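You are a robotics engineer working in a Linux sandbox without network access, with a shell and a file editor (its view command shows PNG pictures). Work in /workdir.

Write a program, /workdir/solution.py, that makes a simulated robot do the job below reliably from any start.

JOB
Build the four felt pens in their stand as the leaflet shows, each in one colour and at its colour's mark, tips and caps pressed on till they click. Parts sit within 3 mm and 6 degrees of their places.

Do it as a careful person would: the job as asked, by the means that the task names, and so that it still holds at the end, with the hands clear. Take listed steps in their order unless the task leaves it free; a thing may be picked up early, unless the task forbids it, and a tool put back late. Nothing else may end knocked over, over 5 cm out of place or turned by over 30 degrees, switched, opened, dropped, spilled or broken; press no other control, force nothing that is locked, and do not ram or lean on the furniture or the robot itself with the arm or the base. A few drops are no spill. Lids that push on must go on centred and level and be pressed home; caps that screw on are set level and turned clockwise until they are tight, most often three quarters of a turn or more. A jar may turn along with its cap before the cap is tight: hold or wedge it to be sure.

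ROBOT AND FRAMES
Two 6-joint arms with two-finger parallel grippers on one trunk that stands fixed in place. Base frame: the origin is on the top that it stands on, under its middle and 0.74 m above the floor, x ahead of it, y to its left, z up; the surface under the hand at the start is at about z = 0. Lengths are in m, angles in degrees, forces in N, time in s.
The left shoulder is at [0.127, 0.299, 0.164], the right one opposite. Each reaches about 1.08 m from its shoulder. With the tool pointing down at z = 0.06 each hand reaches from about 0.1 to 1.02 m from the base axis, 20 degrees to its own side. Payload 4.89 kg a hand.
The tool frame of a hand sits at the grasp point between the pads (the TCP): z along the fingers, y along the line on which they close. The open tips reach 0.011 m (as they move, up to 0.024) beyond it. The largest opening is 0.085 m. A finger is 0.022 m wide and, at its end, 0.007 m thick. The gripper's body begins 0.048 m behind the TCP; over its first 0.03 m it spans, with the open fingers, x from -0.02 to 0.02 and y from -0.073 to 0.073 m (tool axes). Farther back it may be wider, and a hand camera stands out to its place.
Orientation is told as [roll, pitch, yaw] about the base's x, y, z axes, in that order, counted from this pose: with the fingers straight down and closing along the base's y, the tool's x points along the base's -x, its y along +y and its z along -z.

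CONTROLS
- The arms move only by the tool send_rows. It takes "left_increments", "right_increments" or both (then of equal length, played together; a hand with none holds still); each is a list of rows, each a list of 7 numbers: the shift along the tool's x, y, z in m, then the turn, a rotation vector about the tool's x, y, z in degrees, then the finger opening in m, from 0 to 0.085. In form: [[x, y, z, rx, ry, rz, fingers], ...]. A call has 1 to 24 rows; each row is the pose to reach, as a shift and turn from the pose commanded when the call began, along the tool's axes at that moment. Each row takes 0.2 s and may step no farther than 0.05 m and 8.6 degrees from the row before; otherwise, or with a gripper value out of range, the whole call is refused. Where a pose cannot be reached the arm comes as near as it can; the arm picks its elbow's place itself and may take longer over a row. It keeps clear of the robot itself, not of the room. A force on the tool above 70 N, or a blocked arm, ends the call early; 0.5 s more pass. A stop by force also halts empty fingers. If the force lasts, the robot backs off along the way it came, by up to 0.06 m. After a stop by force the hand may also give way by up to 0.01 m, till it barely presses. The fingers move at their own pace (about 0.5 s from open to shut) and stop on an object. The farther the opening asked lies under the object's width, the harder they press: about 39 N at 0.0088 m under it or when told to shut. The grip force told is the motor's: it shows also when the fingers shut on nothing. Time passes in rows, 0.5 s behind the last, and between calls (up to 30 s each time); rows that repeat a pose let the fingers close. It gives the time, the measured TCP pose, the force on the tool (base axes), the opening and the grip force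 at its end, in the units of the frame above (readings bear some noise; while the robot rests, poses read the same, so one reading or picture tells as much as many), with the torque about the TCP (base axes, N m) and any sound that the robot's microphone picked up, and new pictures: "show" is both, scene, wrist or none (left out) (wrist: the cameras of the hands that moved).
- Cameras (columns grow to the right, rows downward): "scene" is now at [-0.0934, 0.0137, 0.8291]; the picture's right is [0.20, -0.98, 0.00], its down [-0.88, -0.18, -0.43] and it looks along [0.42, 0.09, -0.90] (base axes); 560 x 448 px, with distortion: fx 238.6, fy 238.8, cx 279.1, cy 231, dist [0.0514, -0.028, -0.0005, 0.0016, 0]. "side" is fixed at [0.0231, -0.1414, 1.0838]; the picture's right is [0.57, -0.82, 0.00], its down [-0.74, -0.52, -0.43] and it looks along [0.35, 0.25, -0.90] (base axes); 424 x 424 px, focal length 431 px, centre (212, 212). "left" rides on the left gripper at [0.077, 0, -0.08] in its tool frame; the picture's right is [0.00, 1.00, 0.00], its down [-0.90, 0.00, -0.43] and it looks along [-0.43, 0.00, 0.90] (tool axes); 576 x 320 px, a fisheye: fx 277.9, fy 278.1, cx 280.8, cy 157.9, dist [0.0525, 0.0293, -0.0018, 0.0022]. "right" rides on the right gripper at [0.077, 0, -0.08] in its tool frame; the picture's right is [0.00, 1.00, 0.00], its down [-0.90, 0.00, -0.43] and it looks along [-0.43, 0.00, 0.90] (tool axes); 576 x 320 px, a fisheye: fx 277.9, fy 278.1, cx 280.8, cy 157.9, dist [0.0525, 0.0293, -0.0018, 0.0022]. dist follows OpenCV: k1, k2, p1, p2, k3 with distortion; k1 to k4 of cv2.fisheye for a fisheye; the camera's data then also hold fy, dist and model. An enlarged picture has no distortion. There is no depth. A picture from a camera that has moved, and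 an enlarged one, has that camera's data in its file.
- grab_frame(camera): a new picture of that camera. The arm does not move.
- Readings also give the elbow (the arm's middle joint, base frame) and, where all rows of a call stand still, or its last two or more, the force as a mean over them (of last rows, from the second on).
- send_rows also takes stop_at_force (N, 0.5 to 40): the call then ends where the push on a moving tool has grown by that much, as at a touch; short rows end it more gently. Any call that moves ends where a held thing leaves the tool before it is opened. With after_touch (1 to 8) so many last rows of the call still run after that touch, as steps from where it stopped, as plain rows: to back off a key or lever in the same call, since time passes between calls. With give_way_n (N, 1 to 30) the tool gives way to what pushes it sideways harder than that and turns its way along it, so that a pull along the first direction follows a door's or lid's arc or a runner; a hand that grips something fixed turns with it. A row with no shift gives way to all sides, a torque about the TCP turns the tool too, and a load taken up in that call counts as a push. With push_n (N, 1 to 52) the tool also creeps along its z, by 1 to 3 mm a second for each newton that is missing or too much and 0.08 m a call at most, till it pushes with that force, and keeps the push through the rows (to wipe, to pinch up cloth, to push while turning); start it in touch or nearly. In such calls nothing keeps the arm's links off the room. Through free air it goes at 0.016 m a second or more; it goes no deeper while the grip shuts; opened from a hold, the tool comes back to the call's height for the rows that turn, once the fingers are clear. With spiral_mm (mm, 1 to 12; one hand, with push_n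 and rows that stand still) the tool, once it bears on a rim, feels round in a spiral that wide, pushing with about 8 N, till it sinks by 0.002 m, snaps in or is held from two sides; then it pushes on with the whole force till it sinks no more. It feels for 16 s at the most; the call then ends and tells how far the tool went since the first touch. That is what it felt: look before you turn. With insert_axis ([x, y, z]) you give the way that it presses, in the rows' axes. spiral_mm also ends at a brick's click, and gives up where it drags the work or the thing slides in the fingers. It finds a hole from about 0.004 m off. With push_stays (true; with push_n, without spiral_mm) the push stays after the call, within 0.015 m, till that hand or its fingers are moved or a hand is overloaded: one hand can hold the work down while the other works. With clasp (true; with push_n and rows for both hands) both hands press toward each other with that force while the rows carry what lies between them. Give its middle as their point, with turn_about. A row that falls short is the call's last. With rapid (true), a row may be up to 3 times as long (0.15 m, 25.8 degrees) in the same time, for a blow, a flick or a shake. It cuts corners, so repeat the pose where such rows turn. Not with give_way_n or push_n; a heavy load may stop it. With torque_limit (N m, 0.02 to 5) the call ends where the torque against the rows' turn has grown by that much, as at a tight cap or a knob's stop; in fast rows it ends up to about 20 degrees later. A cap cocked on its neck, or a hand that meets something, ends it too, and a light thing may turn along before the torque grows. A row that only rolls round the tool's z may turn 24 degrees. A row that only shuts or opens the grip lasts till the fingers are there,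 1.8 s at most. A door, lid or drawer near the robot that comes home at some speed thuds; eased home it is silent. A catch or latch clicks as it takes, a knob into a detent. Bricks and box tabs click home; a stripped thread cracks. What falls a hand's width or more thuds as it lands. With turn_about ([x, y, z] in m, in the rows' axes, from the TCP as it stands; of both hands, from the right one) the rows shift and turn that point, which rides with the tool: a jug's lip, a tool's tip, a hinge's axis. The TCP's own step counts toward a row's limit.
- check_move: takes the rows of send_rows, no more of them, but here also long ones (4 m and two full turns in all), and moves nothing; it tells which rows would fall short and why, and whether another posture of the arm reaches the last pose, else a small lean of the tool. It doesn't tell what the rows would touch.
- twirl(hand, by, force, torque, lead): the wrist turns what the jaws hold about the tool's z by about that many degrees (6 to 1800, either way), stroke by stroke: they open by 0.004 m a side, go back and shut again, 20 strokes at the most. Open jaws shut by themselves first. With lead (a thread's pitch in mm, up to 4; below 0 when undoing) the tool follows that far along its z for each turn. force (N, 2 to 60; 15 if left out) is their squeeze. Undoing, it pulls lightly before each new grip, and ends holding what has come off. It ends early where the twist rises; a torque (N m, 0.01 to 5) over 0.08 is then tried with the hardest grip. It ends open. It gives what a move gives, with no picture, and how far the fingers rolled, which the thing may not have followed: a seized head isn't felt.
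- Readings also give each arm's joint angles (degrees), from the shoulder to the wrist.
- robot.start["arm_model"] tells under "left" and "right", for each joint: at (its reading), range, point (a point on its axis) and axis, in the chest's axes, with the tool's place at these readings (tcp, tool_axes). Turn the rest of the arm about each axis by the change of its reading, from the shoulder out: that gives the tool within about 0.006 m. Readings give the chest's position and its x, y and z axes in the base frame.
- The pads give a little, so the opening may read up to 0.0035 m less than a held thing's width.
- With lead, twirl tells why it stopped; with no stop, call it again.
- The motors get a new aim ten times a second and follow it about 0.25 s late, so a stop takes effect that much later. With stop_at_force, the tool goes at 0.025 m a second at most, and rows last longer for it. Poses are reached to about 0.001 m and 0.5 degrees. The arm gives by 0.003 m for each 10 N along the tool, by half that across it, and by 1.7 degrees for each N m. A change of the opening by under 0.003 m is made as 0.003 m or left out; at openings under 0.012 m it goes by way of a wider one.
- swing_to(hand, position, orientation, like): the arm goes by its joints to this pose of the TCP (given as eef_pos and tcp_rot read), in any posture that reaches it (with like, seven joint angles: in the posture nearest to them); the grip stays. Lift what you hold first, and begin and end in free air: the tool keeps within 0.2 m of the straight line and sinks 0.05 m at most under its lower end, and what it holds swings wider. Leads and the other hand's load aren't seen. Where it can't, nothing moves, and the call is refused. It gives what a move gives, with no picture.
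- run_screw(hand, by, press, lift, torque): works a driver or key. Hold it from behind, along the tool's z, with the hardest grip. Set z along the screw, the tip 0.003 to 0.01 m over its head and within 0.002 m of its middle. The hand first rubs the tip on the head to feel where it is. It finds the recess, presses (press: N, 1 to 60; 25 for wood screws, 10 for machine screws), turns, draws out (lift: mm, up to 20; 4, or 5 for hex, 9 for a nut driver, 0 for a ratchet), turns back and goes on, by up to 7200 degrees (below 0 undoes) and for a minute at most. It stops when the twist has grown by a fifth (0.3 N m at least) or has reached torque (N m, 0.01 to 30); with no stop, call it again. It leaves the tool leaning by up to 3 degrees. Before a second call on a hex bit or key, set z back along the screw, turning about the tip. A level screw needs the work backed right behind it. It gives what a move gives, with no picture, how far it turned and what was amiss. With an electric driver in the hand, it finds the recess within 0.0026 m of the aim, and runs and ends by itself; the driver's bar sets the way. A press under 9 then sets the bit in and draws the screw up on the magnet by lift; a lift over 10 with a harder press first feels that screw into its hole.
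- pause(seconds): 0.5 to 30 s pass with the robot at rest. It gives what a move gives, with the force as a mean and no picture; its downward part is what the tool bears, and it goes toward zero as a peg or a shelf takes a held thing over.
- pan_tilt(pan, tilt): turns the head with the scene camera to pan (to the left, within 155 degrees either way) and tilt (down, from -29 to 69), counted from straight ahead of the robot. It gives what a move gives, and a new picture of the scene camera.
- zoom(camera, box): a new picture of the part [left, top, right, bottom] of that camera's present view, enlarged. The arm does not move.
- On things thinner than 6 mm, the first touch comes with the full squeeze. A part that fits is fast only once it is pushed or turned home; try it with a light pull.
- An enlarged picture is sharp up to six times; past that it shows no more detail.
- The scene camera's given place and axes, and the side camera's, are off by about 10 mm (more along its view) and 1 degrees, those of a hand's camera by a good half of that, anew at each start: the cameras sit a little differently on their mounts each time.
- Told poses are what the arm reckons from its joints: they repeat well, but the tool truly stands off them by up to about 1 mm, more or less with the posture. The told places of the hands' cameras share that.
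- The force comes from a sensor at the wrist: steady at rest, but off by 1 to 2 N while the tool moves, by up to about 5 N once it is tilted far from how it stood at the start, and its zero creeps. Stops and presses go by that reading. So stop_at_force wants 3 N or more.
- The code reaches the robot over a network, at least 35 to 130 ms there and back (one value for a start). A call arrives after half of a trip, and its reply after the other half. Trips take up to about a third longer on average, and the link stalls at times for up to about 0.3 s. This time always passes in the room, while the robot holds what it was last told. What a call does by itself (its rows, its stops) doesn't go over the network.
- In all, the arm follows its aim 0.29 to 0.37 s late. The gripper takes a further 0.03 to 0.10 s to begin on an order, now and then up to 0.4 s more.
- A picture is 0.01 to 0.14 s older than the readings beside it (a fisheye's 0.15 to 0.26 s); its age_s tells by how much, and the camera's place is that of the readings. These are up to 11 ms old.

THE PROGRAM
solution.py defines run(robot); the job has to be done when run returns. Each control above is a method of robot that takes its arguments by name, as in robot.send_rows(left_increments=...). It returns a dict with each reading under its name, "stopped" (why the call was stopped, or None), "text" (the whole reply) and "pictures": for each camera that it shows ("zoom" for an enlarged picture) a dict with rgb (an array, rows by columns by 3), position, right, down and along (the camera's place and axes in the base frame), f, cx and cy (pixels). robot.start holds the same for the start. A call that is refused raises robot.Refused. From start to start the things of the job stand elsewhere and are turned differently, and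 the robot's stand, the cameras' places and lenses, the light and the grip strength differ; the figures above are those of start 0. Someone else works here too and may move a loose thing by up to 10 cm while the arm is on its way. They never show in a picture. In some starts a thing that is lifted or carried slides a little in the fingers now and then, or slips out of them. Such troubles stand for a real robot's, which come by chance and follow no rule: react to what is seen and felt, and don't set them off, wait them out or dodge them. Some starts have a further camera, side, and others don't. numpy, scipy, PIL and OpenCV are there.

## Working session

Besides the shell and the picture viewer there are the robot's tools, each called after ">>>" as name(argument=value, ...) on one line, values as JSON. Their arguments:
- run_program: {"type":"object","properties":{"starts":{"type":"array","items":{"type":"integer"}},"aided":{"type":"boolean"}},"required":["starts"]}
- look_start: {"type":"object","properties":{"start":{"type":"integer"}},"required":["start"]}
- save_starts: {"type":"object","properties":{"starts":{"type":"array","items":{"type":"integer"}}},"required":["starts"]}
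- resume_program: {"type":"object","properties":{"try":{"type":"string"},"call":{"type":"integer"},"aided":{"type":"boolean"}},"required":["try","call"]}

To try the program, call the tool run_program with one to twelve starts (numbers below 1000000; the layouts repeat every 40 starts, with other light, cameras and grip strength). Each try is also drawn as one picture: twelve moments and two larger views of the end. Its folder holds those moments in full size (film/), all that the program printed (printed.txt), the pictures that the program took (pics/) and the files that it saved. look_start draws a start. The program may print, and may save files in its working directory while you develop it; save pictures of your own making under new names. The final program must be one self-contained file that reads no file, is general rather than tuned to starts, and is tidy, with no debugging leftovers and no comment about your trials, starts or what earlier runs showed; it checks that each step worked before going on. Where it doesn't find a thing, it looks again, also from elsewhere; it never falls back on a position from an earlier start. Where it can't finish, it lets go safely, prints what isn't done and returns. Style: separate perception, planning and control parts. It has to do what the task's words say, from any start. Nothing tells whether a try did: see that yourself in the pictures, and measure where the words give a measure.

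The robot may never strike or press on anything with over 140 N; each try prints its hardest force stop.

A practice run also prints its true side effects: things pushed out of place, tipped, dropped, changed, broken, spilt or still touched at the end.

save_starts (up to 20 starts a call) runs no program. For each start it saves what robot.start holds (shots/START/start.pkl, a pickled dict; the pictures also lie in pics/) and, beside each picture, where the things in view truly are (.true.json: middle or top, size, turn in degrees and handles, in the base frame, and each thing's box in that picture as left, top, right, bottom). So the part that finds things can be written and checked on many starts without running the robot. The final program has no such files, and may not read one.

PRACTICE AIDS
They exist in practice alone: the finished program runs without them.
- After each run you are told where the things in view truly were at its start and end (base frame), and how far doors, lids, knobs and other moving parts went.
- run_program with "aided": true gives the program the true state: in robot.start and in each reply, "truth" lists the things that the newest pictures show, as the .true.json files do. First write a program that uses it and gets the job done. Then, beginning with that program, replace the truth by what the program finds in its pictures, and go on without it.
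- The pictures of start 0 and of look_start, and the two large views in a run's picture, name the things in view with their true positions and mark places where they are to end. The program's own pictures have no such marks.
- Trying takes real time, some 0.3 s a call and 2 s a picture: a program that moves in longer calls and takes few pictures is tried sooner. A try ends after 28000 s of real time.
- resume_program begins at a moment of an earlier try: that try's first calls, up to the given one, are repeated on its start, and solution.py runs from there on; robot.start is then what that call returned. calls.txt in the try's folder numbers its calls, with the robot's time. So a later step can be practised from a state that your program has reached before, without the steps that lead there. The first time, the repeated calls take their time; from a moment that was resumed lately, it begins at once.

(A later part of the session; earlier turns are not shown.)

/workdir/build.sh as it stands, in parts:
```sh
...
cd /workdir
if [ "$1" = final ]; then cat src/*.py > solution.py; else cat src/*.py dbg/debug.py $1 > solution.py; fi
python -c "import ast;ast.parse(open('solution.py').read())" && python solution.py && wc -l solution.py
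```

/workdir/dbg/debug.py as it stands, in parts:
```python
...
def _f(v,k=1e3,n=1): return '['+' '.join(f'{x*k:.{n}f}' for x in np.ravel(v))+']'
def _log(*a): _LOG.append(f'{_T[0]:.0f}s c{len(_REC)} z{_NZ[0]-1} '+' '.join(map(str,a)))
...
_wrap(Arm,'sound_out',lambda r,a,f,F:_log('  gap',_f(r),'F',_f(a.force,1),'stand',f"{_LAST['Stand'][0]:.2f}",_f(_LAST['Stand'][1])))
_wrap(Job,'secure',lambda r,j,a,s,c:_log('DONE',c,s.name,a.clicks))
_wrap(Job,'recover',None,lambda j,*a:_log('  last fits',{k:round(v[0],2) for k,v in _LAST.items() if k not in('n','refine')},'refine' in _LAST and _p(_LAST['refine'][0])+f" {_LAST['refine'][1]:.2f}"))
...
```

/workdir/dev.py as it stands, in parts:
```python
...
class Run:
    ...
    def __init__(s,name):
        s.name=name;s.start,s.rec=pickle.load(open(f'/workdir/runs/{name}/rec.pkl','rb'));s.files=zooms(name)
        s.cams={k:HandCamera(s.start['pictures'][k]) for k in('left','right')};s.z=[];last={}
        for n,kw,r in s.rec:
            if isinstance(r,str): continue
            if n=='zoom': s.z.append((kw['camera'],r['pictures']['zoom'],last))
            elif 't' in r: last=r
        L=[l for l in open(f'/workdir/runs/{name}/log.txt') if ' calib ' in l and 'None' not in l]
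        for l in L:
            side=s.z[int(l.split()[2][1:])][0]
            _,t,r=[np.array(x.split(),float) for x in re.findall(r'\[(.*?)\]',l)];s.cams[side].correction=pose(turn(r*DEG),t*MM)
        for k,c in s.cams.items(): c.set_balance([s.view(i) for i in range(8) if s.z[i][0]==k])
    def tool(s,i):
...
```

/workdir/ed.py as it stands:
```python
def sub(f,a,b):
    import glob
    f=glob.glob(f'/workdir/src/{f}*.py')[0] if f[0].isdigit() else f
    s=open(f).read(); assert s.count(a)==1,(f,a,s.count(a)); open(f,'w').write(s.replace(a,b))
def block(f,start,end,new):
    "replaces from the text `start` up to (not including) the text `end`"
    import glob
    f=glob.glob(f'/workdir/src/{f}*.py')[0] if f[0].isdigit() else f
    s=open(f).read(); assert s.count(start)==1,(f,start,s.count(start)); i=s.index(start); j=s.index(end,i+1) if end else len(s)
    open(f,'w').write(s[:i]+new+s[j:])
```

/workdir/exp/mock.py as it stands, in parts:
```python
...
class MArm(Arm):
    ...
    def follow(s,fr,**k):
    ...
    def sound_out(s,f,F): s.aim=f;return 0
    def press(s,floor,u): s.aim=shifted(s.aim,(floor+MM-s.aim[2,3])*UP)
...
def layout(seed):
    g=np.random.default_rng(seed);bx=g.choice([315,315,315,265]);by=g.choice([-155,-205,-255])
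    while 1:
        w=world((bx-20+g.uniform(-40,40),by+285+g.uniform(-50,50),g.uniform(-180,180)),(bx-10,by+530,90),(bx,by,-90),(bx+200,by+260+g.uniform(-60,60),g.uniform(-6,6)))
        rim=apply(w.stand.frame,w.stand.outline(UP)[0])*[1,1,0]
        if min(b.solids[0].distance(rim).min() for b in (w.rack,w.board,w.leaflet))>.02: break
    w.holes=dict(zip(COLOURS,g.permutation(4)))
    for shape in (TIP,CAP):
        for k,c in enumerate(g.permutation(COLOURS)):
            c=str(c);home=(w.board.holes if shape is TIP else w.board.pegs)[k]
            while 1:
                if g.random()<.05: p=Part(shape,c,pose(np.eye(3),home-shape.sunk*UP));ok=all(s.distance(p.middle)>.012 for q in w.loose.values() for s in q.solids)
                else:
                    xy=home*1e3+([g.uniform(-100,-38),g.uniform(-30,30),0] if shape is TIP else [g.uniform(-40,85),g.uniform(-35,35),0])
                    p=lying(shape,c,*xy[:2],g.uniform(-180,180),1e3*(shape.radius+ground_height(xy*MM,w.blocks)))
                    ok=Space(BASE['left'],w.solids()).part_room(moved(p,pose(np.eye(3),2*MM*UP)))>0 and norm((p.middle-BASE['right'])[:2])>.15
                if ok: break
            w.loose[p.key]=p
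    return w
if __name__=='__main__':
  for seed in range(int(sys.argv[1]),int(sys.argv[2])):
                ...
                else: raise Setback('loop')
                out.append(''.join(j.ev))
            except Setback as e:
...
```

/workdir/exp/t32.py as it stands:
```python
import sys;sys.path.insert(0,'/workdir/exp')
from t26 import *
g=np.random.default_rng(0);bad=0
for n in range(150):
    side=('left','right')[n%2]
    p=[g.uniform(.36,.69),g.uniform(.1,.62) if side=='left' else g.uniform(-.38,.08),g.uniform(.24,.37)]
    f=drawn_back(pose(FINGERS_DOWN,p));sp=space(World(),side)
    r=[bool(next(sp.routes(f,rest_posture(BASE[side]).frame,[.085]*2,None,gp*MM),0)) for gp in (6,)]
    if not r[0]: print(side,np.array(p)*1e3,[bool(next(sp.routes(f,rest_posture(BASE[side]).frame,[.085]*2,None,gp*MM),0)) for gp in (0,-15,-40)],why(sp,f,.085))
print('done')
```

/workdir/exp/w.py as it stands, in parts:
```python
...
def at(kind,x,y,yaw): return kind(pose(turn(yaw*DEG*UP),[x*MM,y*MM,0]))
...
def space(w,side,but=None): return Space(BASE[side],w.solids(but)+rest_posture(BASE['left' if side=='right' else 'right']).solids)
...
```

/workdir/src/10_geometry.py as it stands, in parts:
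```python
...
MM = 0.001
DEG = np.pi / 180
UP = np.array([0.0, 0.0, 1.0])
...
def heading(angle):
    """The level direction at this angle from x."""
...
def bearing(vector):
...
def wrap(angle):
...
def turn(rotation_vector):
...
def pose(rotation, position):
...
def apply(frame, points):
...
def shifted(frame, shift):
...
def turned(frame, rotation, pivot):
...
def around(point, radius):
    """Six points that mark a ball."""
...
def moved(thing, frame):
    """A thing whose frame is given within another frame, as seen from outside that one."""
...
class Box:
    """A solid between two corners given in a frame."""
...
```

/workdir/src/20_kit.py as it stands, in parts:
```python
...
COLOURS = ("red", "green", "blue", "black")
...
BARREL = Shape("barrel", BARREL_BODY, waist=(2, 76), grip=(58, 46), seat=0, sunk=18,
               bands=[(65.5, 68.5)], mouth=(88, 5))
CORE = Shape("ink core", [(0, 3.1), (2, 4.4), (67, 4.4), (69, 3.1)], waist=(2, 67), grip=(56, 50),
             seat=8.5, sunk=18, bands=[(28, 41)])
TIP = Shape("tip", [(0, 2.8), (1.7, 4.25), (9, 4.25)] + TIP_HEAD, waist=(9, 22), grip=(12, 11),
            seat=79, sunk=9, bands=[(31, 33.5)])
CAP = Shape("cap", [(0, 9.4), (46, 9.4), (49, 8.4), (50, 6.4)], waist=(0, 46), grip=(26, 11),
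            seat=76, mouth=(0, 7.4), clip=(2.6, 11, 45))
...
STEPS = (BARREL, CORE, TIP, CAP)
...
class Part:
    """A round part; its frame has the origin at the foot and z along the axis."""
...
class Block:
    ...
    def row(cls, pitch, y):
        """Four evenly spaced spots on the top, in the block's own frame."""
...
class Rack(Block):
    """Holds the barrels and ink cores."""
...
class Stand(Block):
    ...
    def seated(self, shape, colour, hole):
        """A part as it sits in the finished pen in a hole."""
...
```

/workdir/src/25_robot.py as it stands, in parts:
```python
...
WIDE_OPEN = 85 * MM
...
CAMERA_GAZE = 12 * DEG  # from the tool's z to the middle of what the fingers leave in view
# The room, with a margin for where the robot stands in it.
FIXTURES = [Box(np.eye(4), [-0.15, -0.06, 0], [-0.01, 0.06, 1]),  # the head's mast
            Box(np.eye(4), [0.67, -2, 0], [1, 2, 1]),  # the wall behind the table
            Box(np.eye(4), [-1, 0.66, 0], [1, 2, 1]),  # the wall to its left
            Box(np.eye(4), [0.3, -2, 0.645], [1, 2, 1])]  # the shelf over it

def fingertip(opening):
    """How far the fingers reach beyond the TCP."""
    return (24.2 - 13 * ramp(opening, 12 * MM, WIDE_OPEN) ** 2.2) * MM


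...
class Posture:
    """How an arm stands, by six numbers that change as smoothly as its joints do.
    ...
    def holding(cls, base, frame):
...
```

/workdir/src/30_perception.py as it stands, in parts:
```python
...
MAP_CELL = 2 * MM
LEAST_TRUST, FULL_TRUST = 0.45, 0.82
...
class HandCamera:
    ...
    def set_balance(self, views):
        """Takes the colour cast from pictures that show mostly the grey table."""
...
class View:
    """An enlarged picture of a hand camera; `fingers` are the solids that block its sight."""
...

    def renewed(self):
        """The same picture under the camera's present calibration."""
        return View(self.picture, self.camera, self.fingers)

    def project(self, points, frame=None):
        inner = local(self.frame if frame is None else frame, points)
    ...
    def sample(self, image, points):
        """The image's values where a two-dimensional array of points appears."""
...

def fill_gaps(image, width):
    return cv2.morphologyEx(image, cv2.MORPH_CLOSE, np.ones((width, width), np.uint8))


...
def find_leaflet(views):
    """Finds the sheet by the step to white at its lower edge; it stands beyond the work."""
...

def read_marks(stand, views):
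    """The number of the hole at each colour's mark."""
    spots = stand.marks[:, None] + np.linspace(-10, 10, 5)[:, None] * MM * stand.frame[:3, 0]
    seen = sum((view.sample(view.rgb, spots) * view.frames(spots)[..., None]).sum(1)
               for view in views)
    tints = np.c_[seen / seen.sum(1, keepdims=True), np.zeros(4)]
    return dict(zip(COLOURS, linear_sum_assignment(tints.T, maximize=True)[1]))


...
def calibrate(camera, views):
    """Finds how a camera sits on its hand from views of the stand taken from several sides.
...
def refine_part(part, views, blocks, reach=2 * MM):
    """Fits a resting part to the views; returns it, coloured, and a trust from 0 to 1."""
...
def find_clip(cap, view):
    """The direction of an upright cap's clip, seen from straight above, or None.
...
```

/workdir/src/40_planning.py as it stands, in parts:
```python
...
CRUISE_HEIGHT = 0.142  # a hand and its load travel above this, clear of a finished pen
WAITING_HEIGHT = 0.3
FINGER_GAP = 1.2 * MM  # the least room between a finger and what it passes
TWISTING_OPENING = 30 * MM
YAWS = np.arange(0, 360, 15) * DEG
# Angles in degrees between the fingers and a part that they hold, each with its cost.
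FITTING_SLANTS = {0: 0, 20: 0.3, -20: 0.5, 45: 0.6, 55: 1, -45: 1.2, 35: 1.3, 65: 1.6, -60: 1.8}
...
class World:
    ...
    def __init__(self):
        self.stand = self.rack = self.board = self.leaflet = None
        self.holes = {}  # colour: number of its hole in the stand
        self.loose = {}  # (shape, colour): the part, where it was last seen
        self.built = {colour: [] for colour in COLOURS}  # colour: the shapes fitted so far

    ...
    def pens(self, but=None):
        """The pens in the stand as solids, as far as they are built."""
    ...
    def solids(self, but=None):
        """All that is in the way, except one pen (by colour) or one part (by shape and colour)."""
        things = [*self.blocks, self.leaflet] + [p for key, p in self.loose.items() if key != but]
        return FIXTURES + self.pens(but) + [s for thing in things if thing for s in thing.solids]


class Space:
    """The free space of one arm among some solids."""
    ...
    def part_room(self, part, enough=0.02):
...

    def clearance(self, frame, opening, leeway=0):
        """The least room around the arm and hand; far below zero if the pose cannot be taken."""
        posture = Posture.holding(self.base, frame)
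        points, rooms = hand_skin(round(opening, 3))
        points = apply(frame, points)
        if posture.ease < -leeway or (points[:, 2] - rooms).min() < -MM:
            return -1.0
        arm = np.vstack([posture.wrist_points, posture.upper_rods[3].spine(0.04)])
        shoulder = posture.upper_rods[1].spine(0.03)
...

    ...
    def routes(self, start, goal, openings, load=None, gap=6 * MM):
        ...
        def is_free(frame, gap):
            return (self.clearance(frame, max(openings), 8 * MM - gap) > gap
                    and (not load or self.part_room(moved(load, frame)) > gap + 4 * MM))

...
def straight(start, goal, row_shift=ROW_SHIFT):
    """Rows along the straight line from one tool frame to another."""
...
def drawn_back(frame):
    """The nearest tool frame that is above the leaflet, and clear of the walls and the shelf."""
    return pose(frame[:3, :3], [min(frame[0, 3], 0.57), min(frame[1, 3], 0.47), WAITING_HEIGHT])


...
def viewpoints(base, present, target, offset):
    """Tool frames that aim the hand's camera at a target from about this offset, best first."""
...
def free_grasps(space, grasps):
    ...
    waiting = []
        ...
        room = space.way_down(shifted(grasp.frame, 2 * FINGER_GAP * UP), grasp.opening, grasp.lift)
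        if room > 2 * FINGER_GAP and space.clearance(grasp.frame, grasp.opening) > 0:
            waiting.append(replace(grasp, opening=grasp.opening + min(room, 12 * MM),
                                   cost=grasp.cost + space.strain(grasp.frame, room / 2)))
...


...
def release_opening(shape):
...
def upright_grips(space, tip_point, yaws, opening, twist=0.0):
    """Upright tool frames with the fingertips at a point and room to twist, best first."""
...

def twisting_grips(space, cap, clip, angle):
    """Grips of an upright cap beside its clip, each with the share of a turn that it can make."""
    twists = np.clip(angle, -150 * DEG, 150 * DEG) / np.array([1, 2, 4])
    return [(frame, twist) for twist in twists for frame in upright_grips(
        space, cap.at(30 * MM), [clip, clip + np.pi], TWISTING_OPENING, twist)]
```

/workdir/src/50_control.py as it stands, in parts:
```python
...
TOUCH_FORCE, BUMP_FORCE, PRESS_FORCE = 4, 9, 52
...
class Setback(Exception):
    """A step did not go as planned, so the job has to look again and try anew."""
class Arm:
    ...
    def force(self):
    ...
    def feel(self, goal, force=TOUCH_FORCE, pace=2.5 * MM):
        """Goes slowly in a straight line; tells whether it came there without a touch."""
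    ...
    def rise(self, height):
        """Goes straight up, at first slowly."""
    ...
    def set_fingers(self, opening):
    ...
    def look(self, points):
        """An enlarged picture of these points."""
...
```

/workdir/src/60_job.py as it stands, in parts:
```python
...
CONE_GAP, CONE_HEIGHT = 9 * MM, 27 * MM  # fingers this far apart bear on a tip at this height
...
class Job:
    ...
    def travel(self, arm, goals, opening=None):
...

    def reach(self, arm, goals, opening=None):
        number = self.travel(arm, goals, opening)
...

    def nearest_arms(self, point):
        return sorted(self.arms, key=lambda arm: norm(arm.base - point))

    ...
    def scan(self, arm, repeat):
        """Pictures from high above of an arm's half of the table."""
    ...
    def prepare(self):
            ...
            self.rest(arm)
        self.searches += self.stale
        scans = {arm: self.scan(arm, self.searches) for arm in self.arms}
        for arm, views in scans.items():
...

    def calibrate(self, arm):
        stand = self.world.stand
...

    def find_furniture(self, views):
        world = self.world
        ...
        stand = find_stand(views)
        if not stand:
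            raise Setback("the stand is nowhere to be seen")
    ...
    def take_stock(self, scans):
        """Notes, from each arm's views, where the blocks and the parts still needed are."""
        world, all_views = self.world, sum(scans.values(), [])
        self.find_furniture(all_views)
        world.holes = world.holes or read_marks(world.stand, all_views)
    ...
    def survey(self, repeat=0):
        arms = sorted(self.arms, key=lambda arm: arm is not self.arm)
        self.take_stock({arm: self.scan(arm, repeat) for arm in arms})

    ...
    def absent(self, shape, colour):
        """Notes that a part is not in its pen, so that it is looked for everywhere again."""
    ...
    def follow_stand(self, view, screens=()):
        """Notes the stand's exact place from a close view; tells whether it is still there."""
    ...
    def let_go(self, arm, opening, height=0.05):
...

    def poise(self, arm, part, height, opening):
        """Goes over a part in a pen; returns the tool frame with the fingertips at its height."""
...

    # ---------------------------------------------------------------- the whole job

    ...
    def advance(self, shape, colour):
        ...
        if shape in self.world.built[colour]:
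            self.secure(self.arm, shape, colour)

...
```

```bash
cd /workdir && cat > /tmp/e9.py <<'EOF'
from ed import *
block('25','# The room, with a margin','def fingertip','''NEAREST_WALLS = np.array([0.6, 0.64])  # the walls ahead and to the left are at least this far


def fixtures(walls):
    """The head's mast, the walls ahead and to the left, and the shelf on the wall ahead."""
    x, y = walls
    corners = [([-0.15, -0.06, 0], [-0.01, 0.06, 1]), ([x, -2, 0], [1, 2, 1]),
               ([-1, y, 0], [1, 2, 1]), ([x - 0.42, -2, 0.645], [1, 2, 1])]
    return [Box(np.eye(4), *pair) for pair in corners]


''')
sub('40','''        return FIXTURES + self.pens(but) + [s for thing in things if thing for s in thing.solids]''','''        return [*fixtures(self.walls), *self.pens(but),
                *(solid for thing in things if thing for solid in thing.solids)]''')
sub('40','''        self.holes = {}  #''','''        self.walls = NEAREST_WALLS
        self.holes = {}  #''')
sub('40','[min(frame[0, 3], 0.57), min(frame[1, 3], 0.47), WAITING_HEIGHT]','[min(frame[0, 3], 0.52), min(frame[1, 3], 0.45), WAITING_HEIGHT]')
sub('30','''def read_marks(''','''def find_walls(view):
    """How far the table reaches ahead and to the left, by the step to the brighter walls."""
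    steps, strip = np.arange(0, 0.26, MAP_CELL), np.linspace(-0.18, -0.02, 30)
    walls = NEAREST_WALLS.copy()
    for axis in (0, 1):
        out, along = np.eye(3)[[axis, 1 - axis]]
        points = [*NEAREST_WALLS, 0] + steps[:, None, None] * out + strip[:, None] * along
        brightness = np.median(view.sample(view.rgb, points).sum(2), axis=1) + 1
        gains = brightness[6:] / brightness[:-6]
        walls[axis] += steps[gains.argmax()] * (gains.max() > 1.05)
    return walls


def read_marks(''')
sub('40','''    def clearance(self, frame''','''    def load_room(self, load, frame):
        """The room around a held part, which has to keep well away from the arm that holds it."""
        own_arm = Space(self.base, Posture.holding(self.base, frame).upper_rods)
        part = moved(load, frame)
        return min(self.part_room(part) - 4 * MM, own_arm.part_room(part, 0.05) - 0.024)

    def clearance(self, frame''')
sub('40','self.part_room(moved(load, frame)) > gap + 4 * MM','self.load_room(load, frame) > gap')
sub('40','''        if room > 2 * FINGER_GAP and space.clearance(grasp.frame, grasp.opening) > 0:
''','''        if (room > 2 * FINGER_GAP and space.clearance(grasp.frame, grasp.opening) > 0
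                and space.load_room(grasp.held, shifted(grasp.frame, CRUISE_HEIGHT * UP)) > 0.008):
''')
block('60','''    def reach(self, arm''','''    def nearest_arms''','''    def approach(self, frames_for, height=0.0, opening=None):
        """Takes either hand over one of the frames planned for it; returns that frame, or None."""
        for arm in self.ready_arms():
            frames = list(frames_for(arm))
            goals = [shifted(frame, height * UP) for frame in frames]
            number = self.travel(arm, goals, opening) if goals else None
            if number is not None:
                return frames[number]
        return None

    def ready_arms(self):
        return sorted(self.arms, key=lambda arm: arm is not self.arm)

''')
block('60','''        self.searches += self.stale
''','''    def calibrate(self''','''        left = self.arms[0]
        left.set_fingers(WIDE_OPEN)
        self.world.walls = find_walls(left.look(NEAREST_CORNER + 0.28 * heading(YAWS)))
        self.searches += self.stale
        scans = {arm: self.scan(arm, self.searches) for arm in self.arms}
        for arm, views in scans.items():
            arm.camera.set_balance(views)
        self.find_furniture(renewed(scans))
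        for arm in reversed(self.arms):
            self.calibrate(arm)
        self.take_stock(renewed(scans))

''')
sub('60','NEAREST_CORNER','[*NEAREST_WALLS, 0]')
block('60','''    def find_furniture(self''','''        if not stand:''','''    def find_furniture(self, scans):
        world, views = self.world, sum(scans.values(), [])
        world.leaflet = find_leaflet(views) or world.leaflet
        stand = next(filter(None, map(find_stand, filter(None, [views, *scans.values()]))), None)
''')
sub('60','self.find_furniture(all_views)','self.find_furniture(scans)')
sub('60','''        arms = sorted(self.arms, key=lambda arm: arm is not self.arm)
        self.take_stock({arm: self.scan(arm, repeat) for arm in arms})''','''        self.take_stock({arm: self.scan(arm, repeat) for arm in self.ready_arms()})''')
sub('30','''    def renewed(self):
        """The same picture under the camera's present calibration."""
        return View(self.picture, self.camera, self.fingers)

''','')
sub('30','''def fill_gaps(''','''def renewed(scans):
    """Each arm's views under its camera's present calibration."""
    return {arm: [View(view.picture, view.camera, view.fingers) for view in views]
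            for arm, views in scans.items()}


def fill_gaps(''')
block('60','''    def poise(self''','''    # ---------------------------------------------------------------- the whole job''','''    def poise(self, part, height, opening):
        """Goes over a part in a pen; returns the tool frame with the fingertips at its height."""
        frame = self.approach(lambda arm: upright_grips(
            self.space(arm, part.colour), part.at(height), YAWS, opening), 0.04, opening)
        if frame is None:
            raise Setback(f"neither hand can get over the {part}")
        if not self.follow_stand(self.arm.look(around(part.top - 0.03 * UP, 0.07))):
            raise Setback("the stand has moved")
        return shifted(frame, self.world.seated(*part.key).top - part.top)

    def drive_home(self, shape, colour):
        """Feels with the fingertips that a part is in its place, and presses it till it clicks.

        A barrel or core only has to be all the way down. A tip is pressed on its cone.
        """
        part = self.world.seated(BARREL if shape is CORE else shape, colour)
        contact = (CONE_HEIGHT, CONE_GAP) if shape is TIP else (part.shape.length, 0)
        frame = self.poise(part, *contact)
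        arm, unloaded = self.arm, self.arm.force[2]
        arm.follow([shifted(frame, 0.038 * UP)])
        gap = arm.sound_out(frame, TOUCH_FORCE)
        if shape in (TIP, CAP) and gap > -3 * MM and not arm.clicks:
            arm.press(frame[2, 3] - 4 * MM, unloaded)
            gap = 0 if arm.clicks else arm.frame[2, 3] - frame[2, 3]
        if shape is TIP:
            arm.set_fingers(release_opening(TIP))
        arm.rise(0.04)
        if gap <= -3 * MM:
            raise self.absent(shape, colour)
        if gap > 3.5 * MM:
            raise Setback(f"the {colour} {shape.name} did not go home")

    def view_clip(self, colour):
        """Looks down on a pen; returns its cap and the direction of the clip."""
        top = self.world.seated(CAP, colour).top
        if self.approach(lambda arm: viewpoints(arm.base, arm.aim, top, 0.16 * UP)) is None:
            raise Setback(f"neither hand can get over the {colour} pen")
        view = self.arm.look(around(top, 0.045))
        self.follow_stand(view)
        cap, trust = refine_part(self.world.seated(CAP, colour), [view], [])
        clip = find_clip(cap, view)
        if trust < LEAST_TRUST or clip is None:
            raise self.absent(CAP, colour)
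        return cap, clip

    def twist(self, cap, clip, angle):
        """Takes a cap beside its clip and turns it; tells whether a hand has room for that."""
        frame = self.approach(lambda arm: twisting_grips(
            self.space(arm, cap.colour), cap, clip, angle), 0.032, TWISTING_OPENING)
        if frame is None:
            return False
        arm = self.arm
        if arm.feel(frame, pace=6 * MM):
            arm.set_fingers(2 * CAP.radius - 3.3 * MM)
            arm.follow(straight(arm.aim, turned(arm.aim, turn(angle * UP), arm.aim[:3, 3])))
        self.let_go(arm, TWISTING_OPENING, 0.04)
        return True

    def turn_clip(self, colour):
        """Turns a cap till its clip points along the stand, as on the leaflet."""
        for _ in range(7):
            cap, clip = self.view_clip(colour)
            error = wrap(bearing(self.world.stand.frame[:3, 0]) - clip)
            if abs(error) < 3 * DEG:
                return
            angles = dict.fromkeys(np.clip(error, -limit, limit) for limit in TWIST_LIMITS)
            if not any(self.twist(cap, clip, angle) for angle in angles):
                break
        raise Setback(f"the {colour} cap's clip does not point the right way")

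    def secure(self, shape, colour):
        """Makes sure that a part which was put in its place is home and the right way round."""
        if shape is CAP:
            self.turn_clip(colour)
        if not any(arm.clicks for arm in self.arms):
            self.drive_home(shape, colour)
        if shape is CAP:
            self.turn_clip(colour)
        self.done.add((shape, colour))

''')
sub('60','self.secure(self.arm, shape, colour)','self.secure(shape, colour)')
block('40','def twisting_grips',None,'''def twisting_grips(space, cap, clip, angle):
    """Upright tool frames that hold a standing cap beside its clip and can turn it, best first."""
    return [frame for askew in np.array([0, -16, 16, -32, 32]) * DEG
            for frame in upright_grips(space, cap.at(30 * MM), clip + askew + [0, np.pi],
                                       TWISTING_OPENING, angle)]


''')
sub('40','TWISTING_OPENING = 30 * MM\n','TWISTING_OPENING = 30 * MM\nTWIST_LIMITS = np.array([150, 90, 45, 20]) * DEG  # a cap is turned by the most that there is room for\n')
sub('dbg/debug.py',"lambda r,j,a,s,c:_log('DONE',c,s.name,a.clicks))","lambda r,j,s,c:_log('DONE',c,s.name,sum(a.clicks for a in j.arms)))\n_wrap(_G,'find_walls',lambda r,v:_log('walls',_f(r)))\n_wrap(Job,'twist',lambda r,j,c,k,a:_log('  twist',r,j.arm.side,round(a/DEG)))")
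# helper: the wall picture comes first in new runs
sub('dev.py',"        for k,c in s.cams.items(): c.set_balance([s.view(i) for i in range(8) if s.z[i][0]==k])","        s.o=int(' walls ' in open(f'/workdir/runs/{name}/log.txt').read())\n        for k,c in s.cams.items(): c.set_balance([s.view(i) for i in range(s.o,8+s.o) if s.z[i][0]==k])")
sub('exp/w.py',"    w.holes=dict","    w.walls=np.array([board[0]+415,board[1]+985])*MM\n    w.holes=dict")
sub('exp/mock.py',"g.choice([315,315,315,265])","g.choice([315,315,315,265] if seed<1000 else [215,215,215,165])")
sub('exp/mock.py',"    return w\n","""    if seed>=1000:
        for c in COLOURS: w.built[c]=[]
        for shape,y in((BARREL,-32),(CORE,32)):
            for c,spot in zip(g.permutation(COLOURS),apply(w.rack.frame,Rack.row(.056,y*MM))): w.loose[shape,str(c)]=Part(shape,str(c),pose(np.eye(3),spot-shape.sunk*UP))
    return w
""")
sub('exp/mock.py',"    for shape in (TIP,CAP):\n        todo","    for shape in STEPS[2*(seed<1000):]:\n        todo")
sub('exp/mock.py',"                out.append(''.join(j.ev))","""                q=w.seated(shape,c)
                if j.approach(lambda a:upright_grips(j.space(a,c),q.top+.012*UP*(shape is CORE),YAWS,.009),.04,.009) is None: raise Setback('poise')
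                if shape is CAP:
                    err=np.random.default_rng(seed+len(todo)).uniform(-3.1,3.1);goal=bearing(w.stand.frame[:3,0])
                    while abs(err)>.01:
                        if j.approach(lambda a:viewpoints(a.base,a.aim,q.top,.16*UP)) is None: raise Setback('view')
                        an=next((a for a in dict.fromkeys(np.clip(err,-l,l) for l in TWIST_LIMITS) if j.twist(q,np.float64(goal-err),a)),None)
                        if an is None: raise Setback('twist')
                        err-=an;j.ev.append('t')
                out.append(''.join(j.ev))""")
EOF
./py.sh /tmp/e9.py && ./build.sh; export OMP_NUM_THREADS=1; (./py.sh exp/t32.py > /tmp/b1;./py.sh exp/mock.py 1000 1008 >> /tmp/b1 &  ./py.sh exp/mock.py 1008 1016 > /tmp/b2; wait); cat /tmp/b1 /tmp/b2 | cut -c1-330
```

```text
2414 solution.py
done
1000 34s L L L L L FAIL(L there is no room to lay down the green ink core [173.  409.   38.5] 0 board [ 215. -205.]) L L rollL L L RlayR Rt Rt Rt Lt
1001 31s L L L L later FAIL( there is no room to take the green ink core [123.  409.   38.5] 0 board [ 165. -205.]) L L FAIL( there is no room to take the red ink core [123.  353.   38.5] 0 board [ 165. -205.]) L RlayR L RlayR Rttt RlayRt Rt Rt
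1002 29s L L L L L FAIL(L there is no room to lay down the green ink core [173.  409.   38.5] 0 board [ 215. -205.]) L L R RlayR RlayR R RlayRt Rtt RlayRt Rt
1003 34s L L L L L FAIL(L there is no room to lay down the green ink core [173.  403.   38.5] 0 board [ 215. -155.]) FAIL(L there is no room to lay down the blue ink core [173.  459.   38.5] 0 board [ 215. -155.]) L R rollR RlayL R Rt Rt Rtt Rt
1004 38s L L L L L FAIL(L there is no room to lay down the green ink core [173.  403.   38.5] 0 board [ 215. -155.]) L FAIL(L there is no room to lay down the black ink core [173.  459.   38.5] 0 board [ 215. -155.]) R R R rollrollrollR Rtt Rt LlayRt Rtt
1005 37s L L L L FAIL(L there is no room to lay down the red ink core [173.  403.   38.5] 0 board [ 215. -155.]) L L FAIL(L there is no room to lay down the black ink core [173.  459.   38.5] 0 board [ 215. -155.]) L rollR R R Rt LlayLtt Rt Rt
1006 28s L L L L FAIL(L there is no room to lay down the red ink core [173.  409.   38.5] 0 board [ 215. -205.]) L L L RlayR L L RlayR Ltt Lt Rtt Lt
1007 33s L L L L FAIL(L there is no room to lay down the red ink core [173.  459.   38.5] 0 board [ 215. -155.]) L FAIL(L there is no room to lay down the blue ink core [173.  403.   38.5] 0 board [ 215. -155.]) L L R R RlayL Rt RlayLtt Rt Ltt
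1008 33s L L L L L FAIL(L there is no room to lay down the green ink core [173.  459.   38.5] 0 board [ 215. -155.]) L FAIL(L there is no room to lay down the black ink core [173.  403.   38.5] 0 board [ 215. -155.]) R L R L Rt Rt Rtt Rt
1009 33s L L L L L FAIL(L there is no room to lay down the green ink core [173.  459.   38.5] 0 board [ 215. -155.]) L FAIL(L there is no room to lay down the black ink core [173.  403.   38.5] 0 board [ 215. -155.]) RlayR rollRlayL L R Rt Rt Lt Rtt
1010 46s L L L L L FAIL(L there is no room to lay down the green ink core [173.  403.   38.5] 0 board [ 215. -155.]) L FAIL(L there is no room to lay down the black ink core [173.  459.   38.5] 0 board [ 215. -155.]) RlayL R RlayL RlayL Rt RlayRt Rt Rt
1011 32s L L L L L FAIL(L there is no room to lay down the green ink core [173.  403.   38.5] 0 board [ 215. -155.]) L FAIL(L there is no room to lay down the black ink core [173.  459.   38.5] 0 board [ 215. -155.]) L R R R Rt Lt Rt Rt
1012 34s L L L L L L FAIL(L there is no room to lay down the blue ink core [173.  403.   38.5] 0 board [ 215. -155.]) FAIL(L there is no room to lay down the black ink core [173.  459.   38.5] 0 board [ 215. -155.]) L RlayR L R Rt Rt RelayRt Rt
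1013 19s L L L L L L L L L L RlayR RlayR Rt Rt Rt Lt
1014 28s L L L L L FAIL(L there is no room to lay down the green ink core [173.  409.   38.5] 0 board [ 215. -205.]) L L L RlayR R R Rt RlayRt Rt Lt
1015 25s L L L L L L L FAIL(L there is no room to lay down the black ink core [173.  409.   38.5] 0 board [ 215. -205.]) RlayR RlayR R LlayR Rt Lt Rt Rt
```

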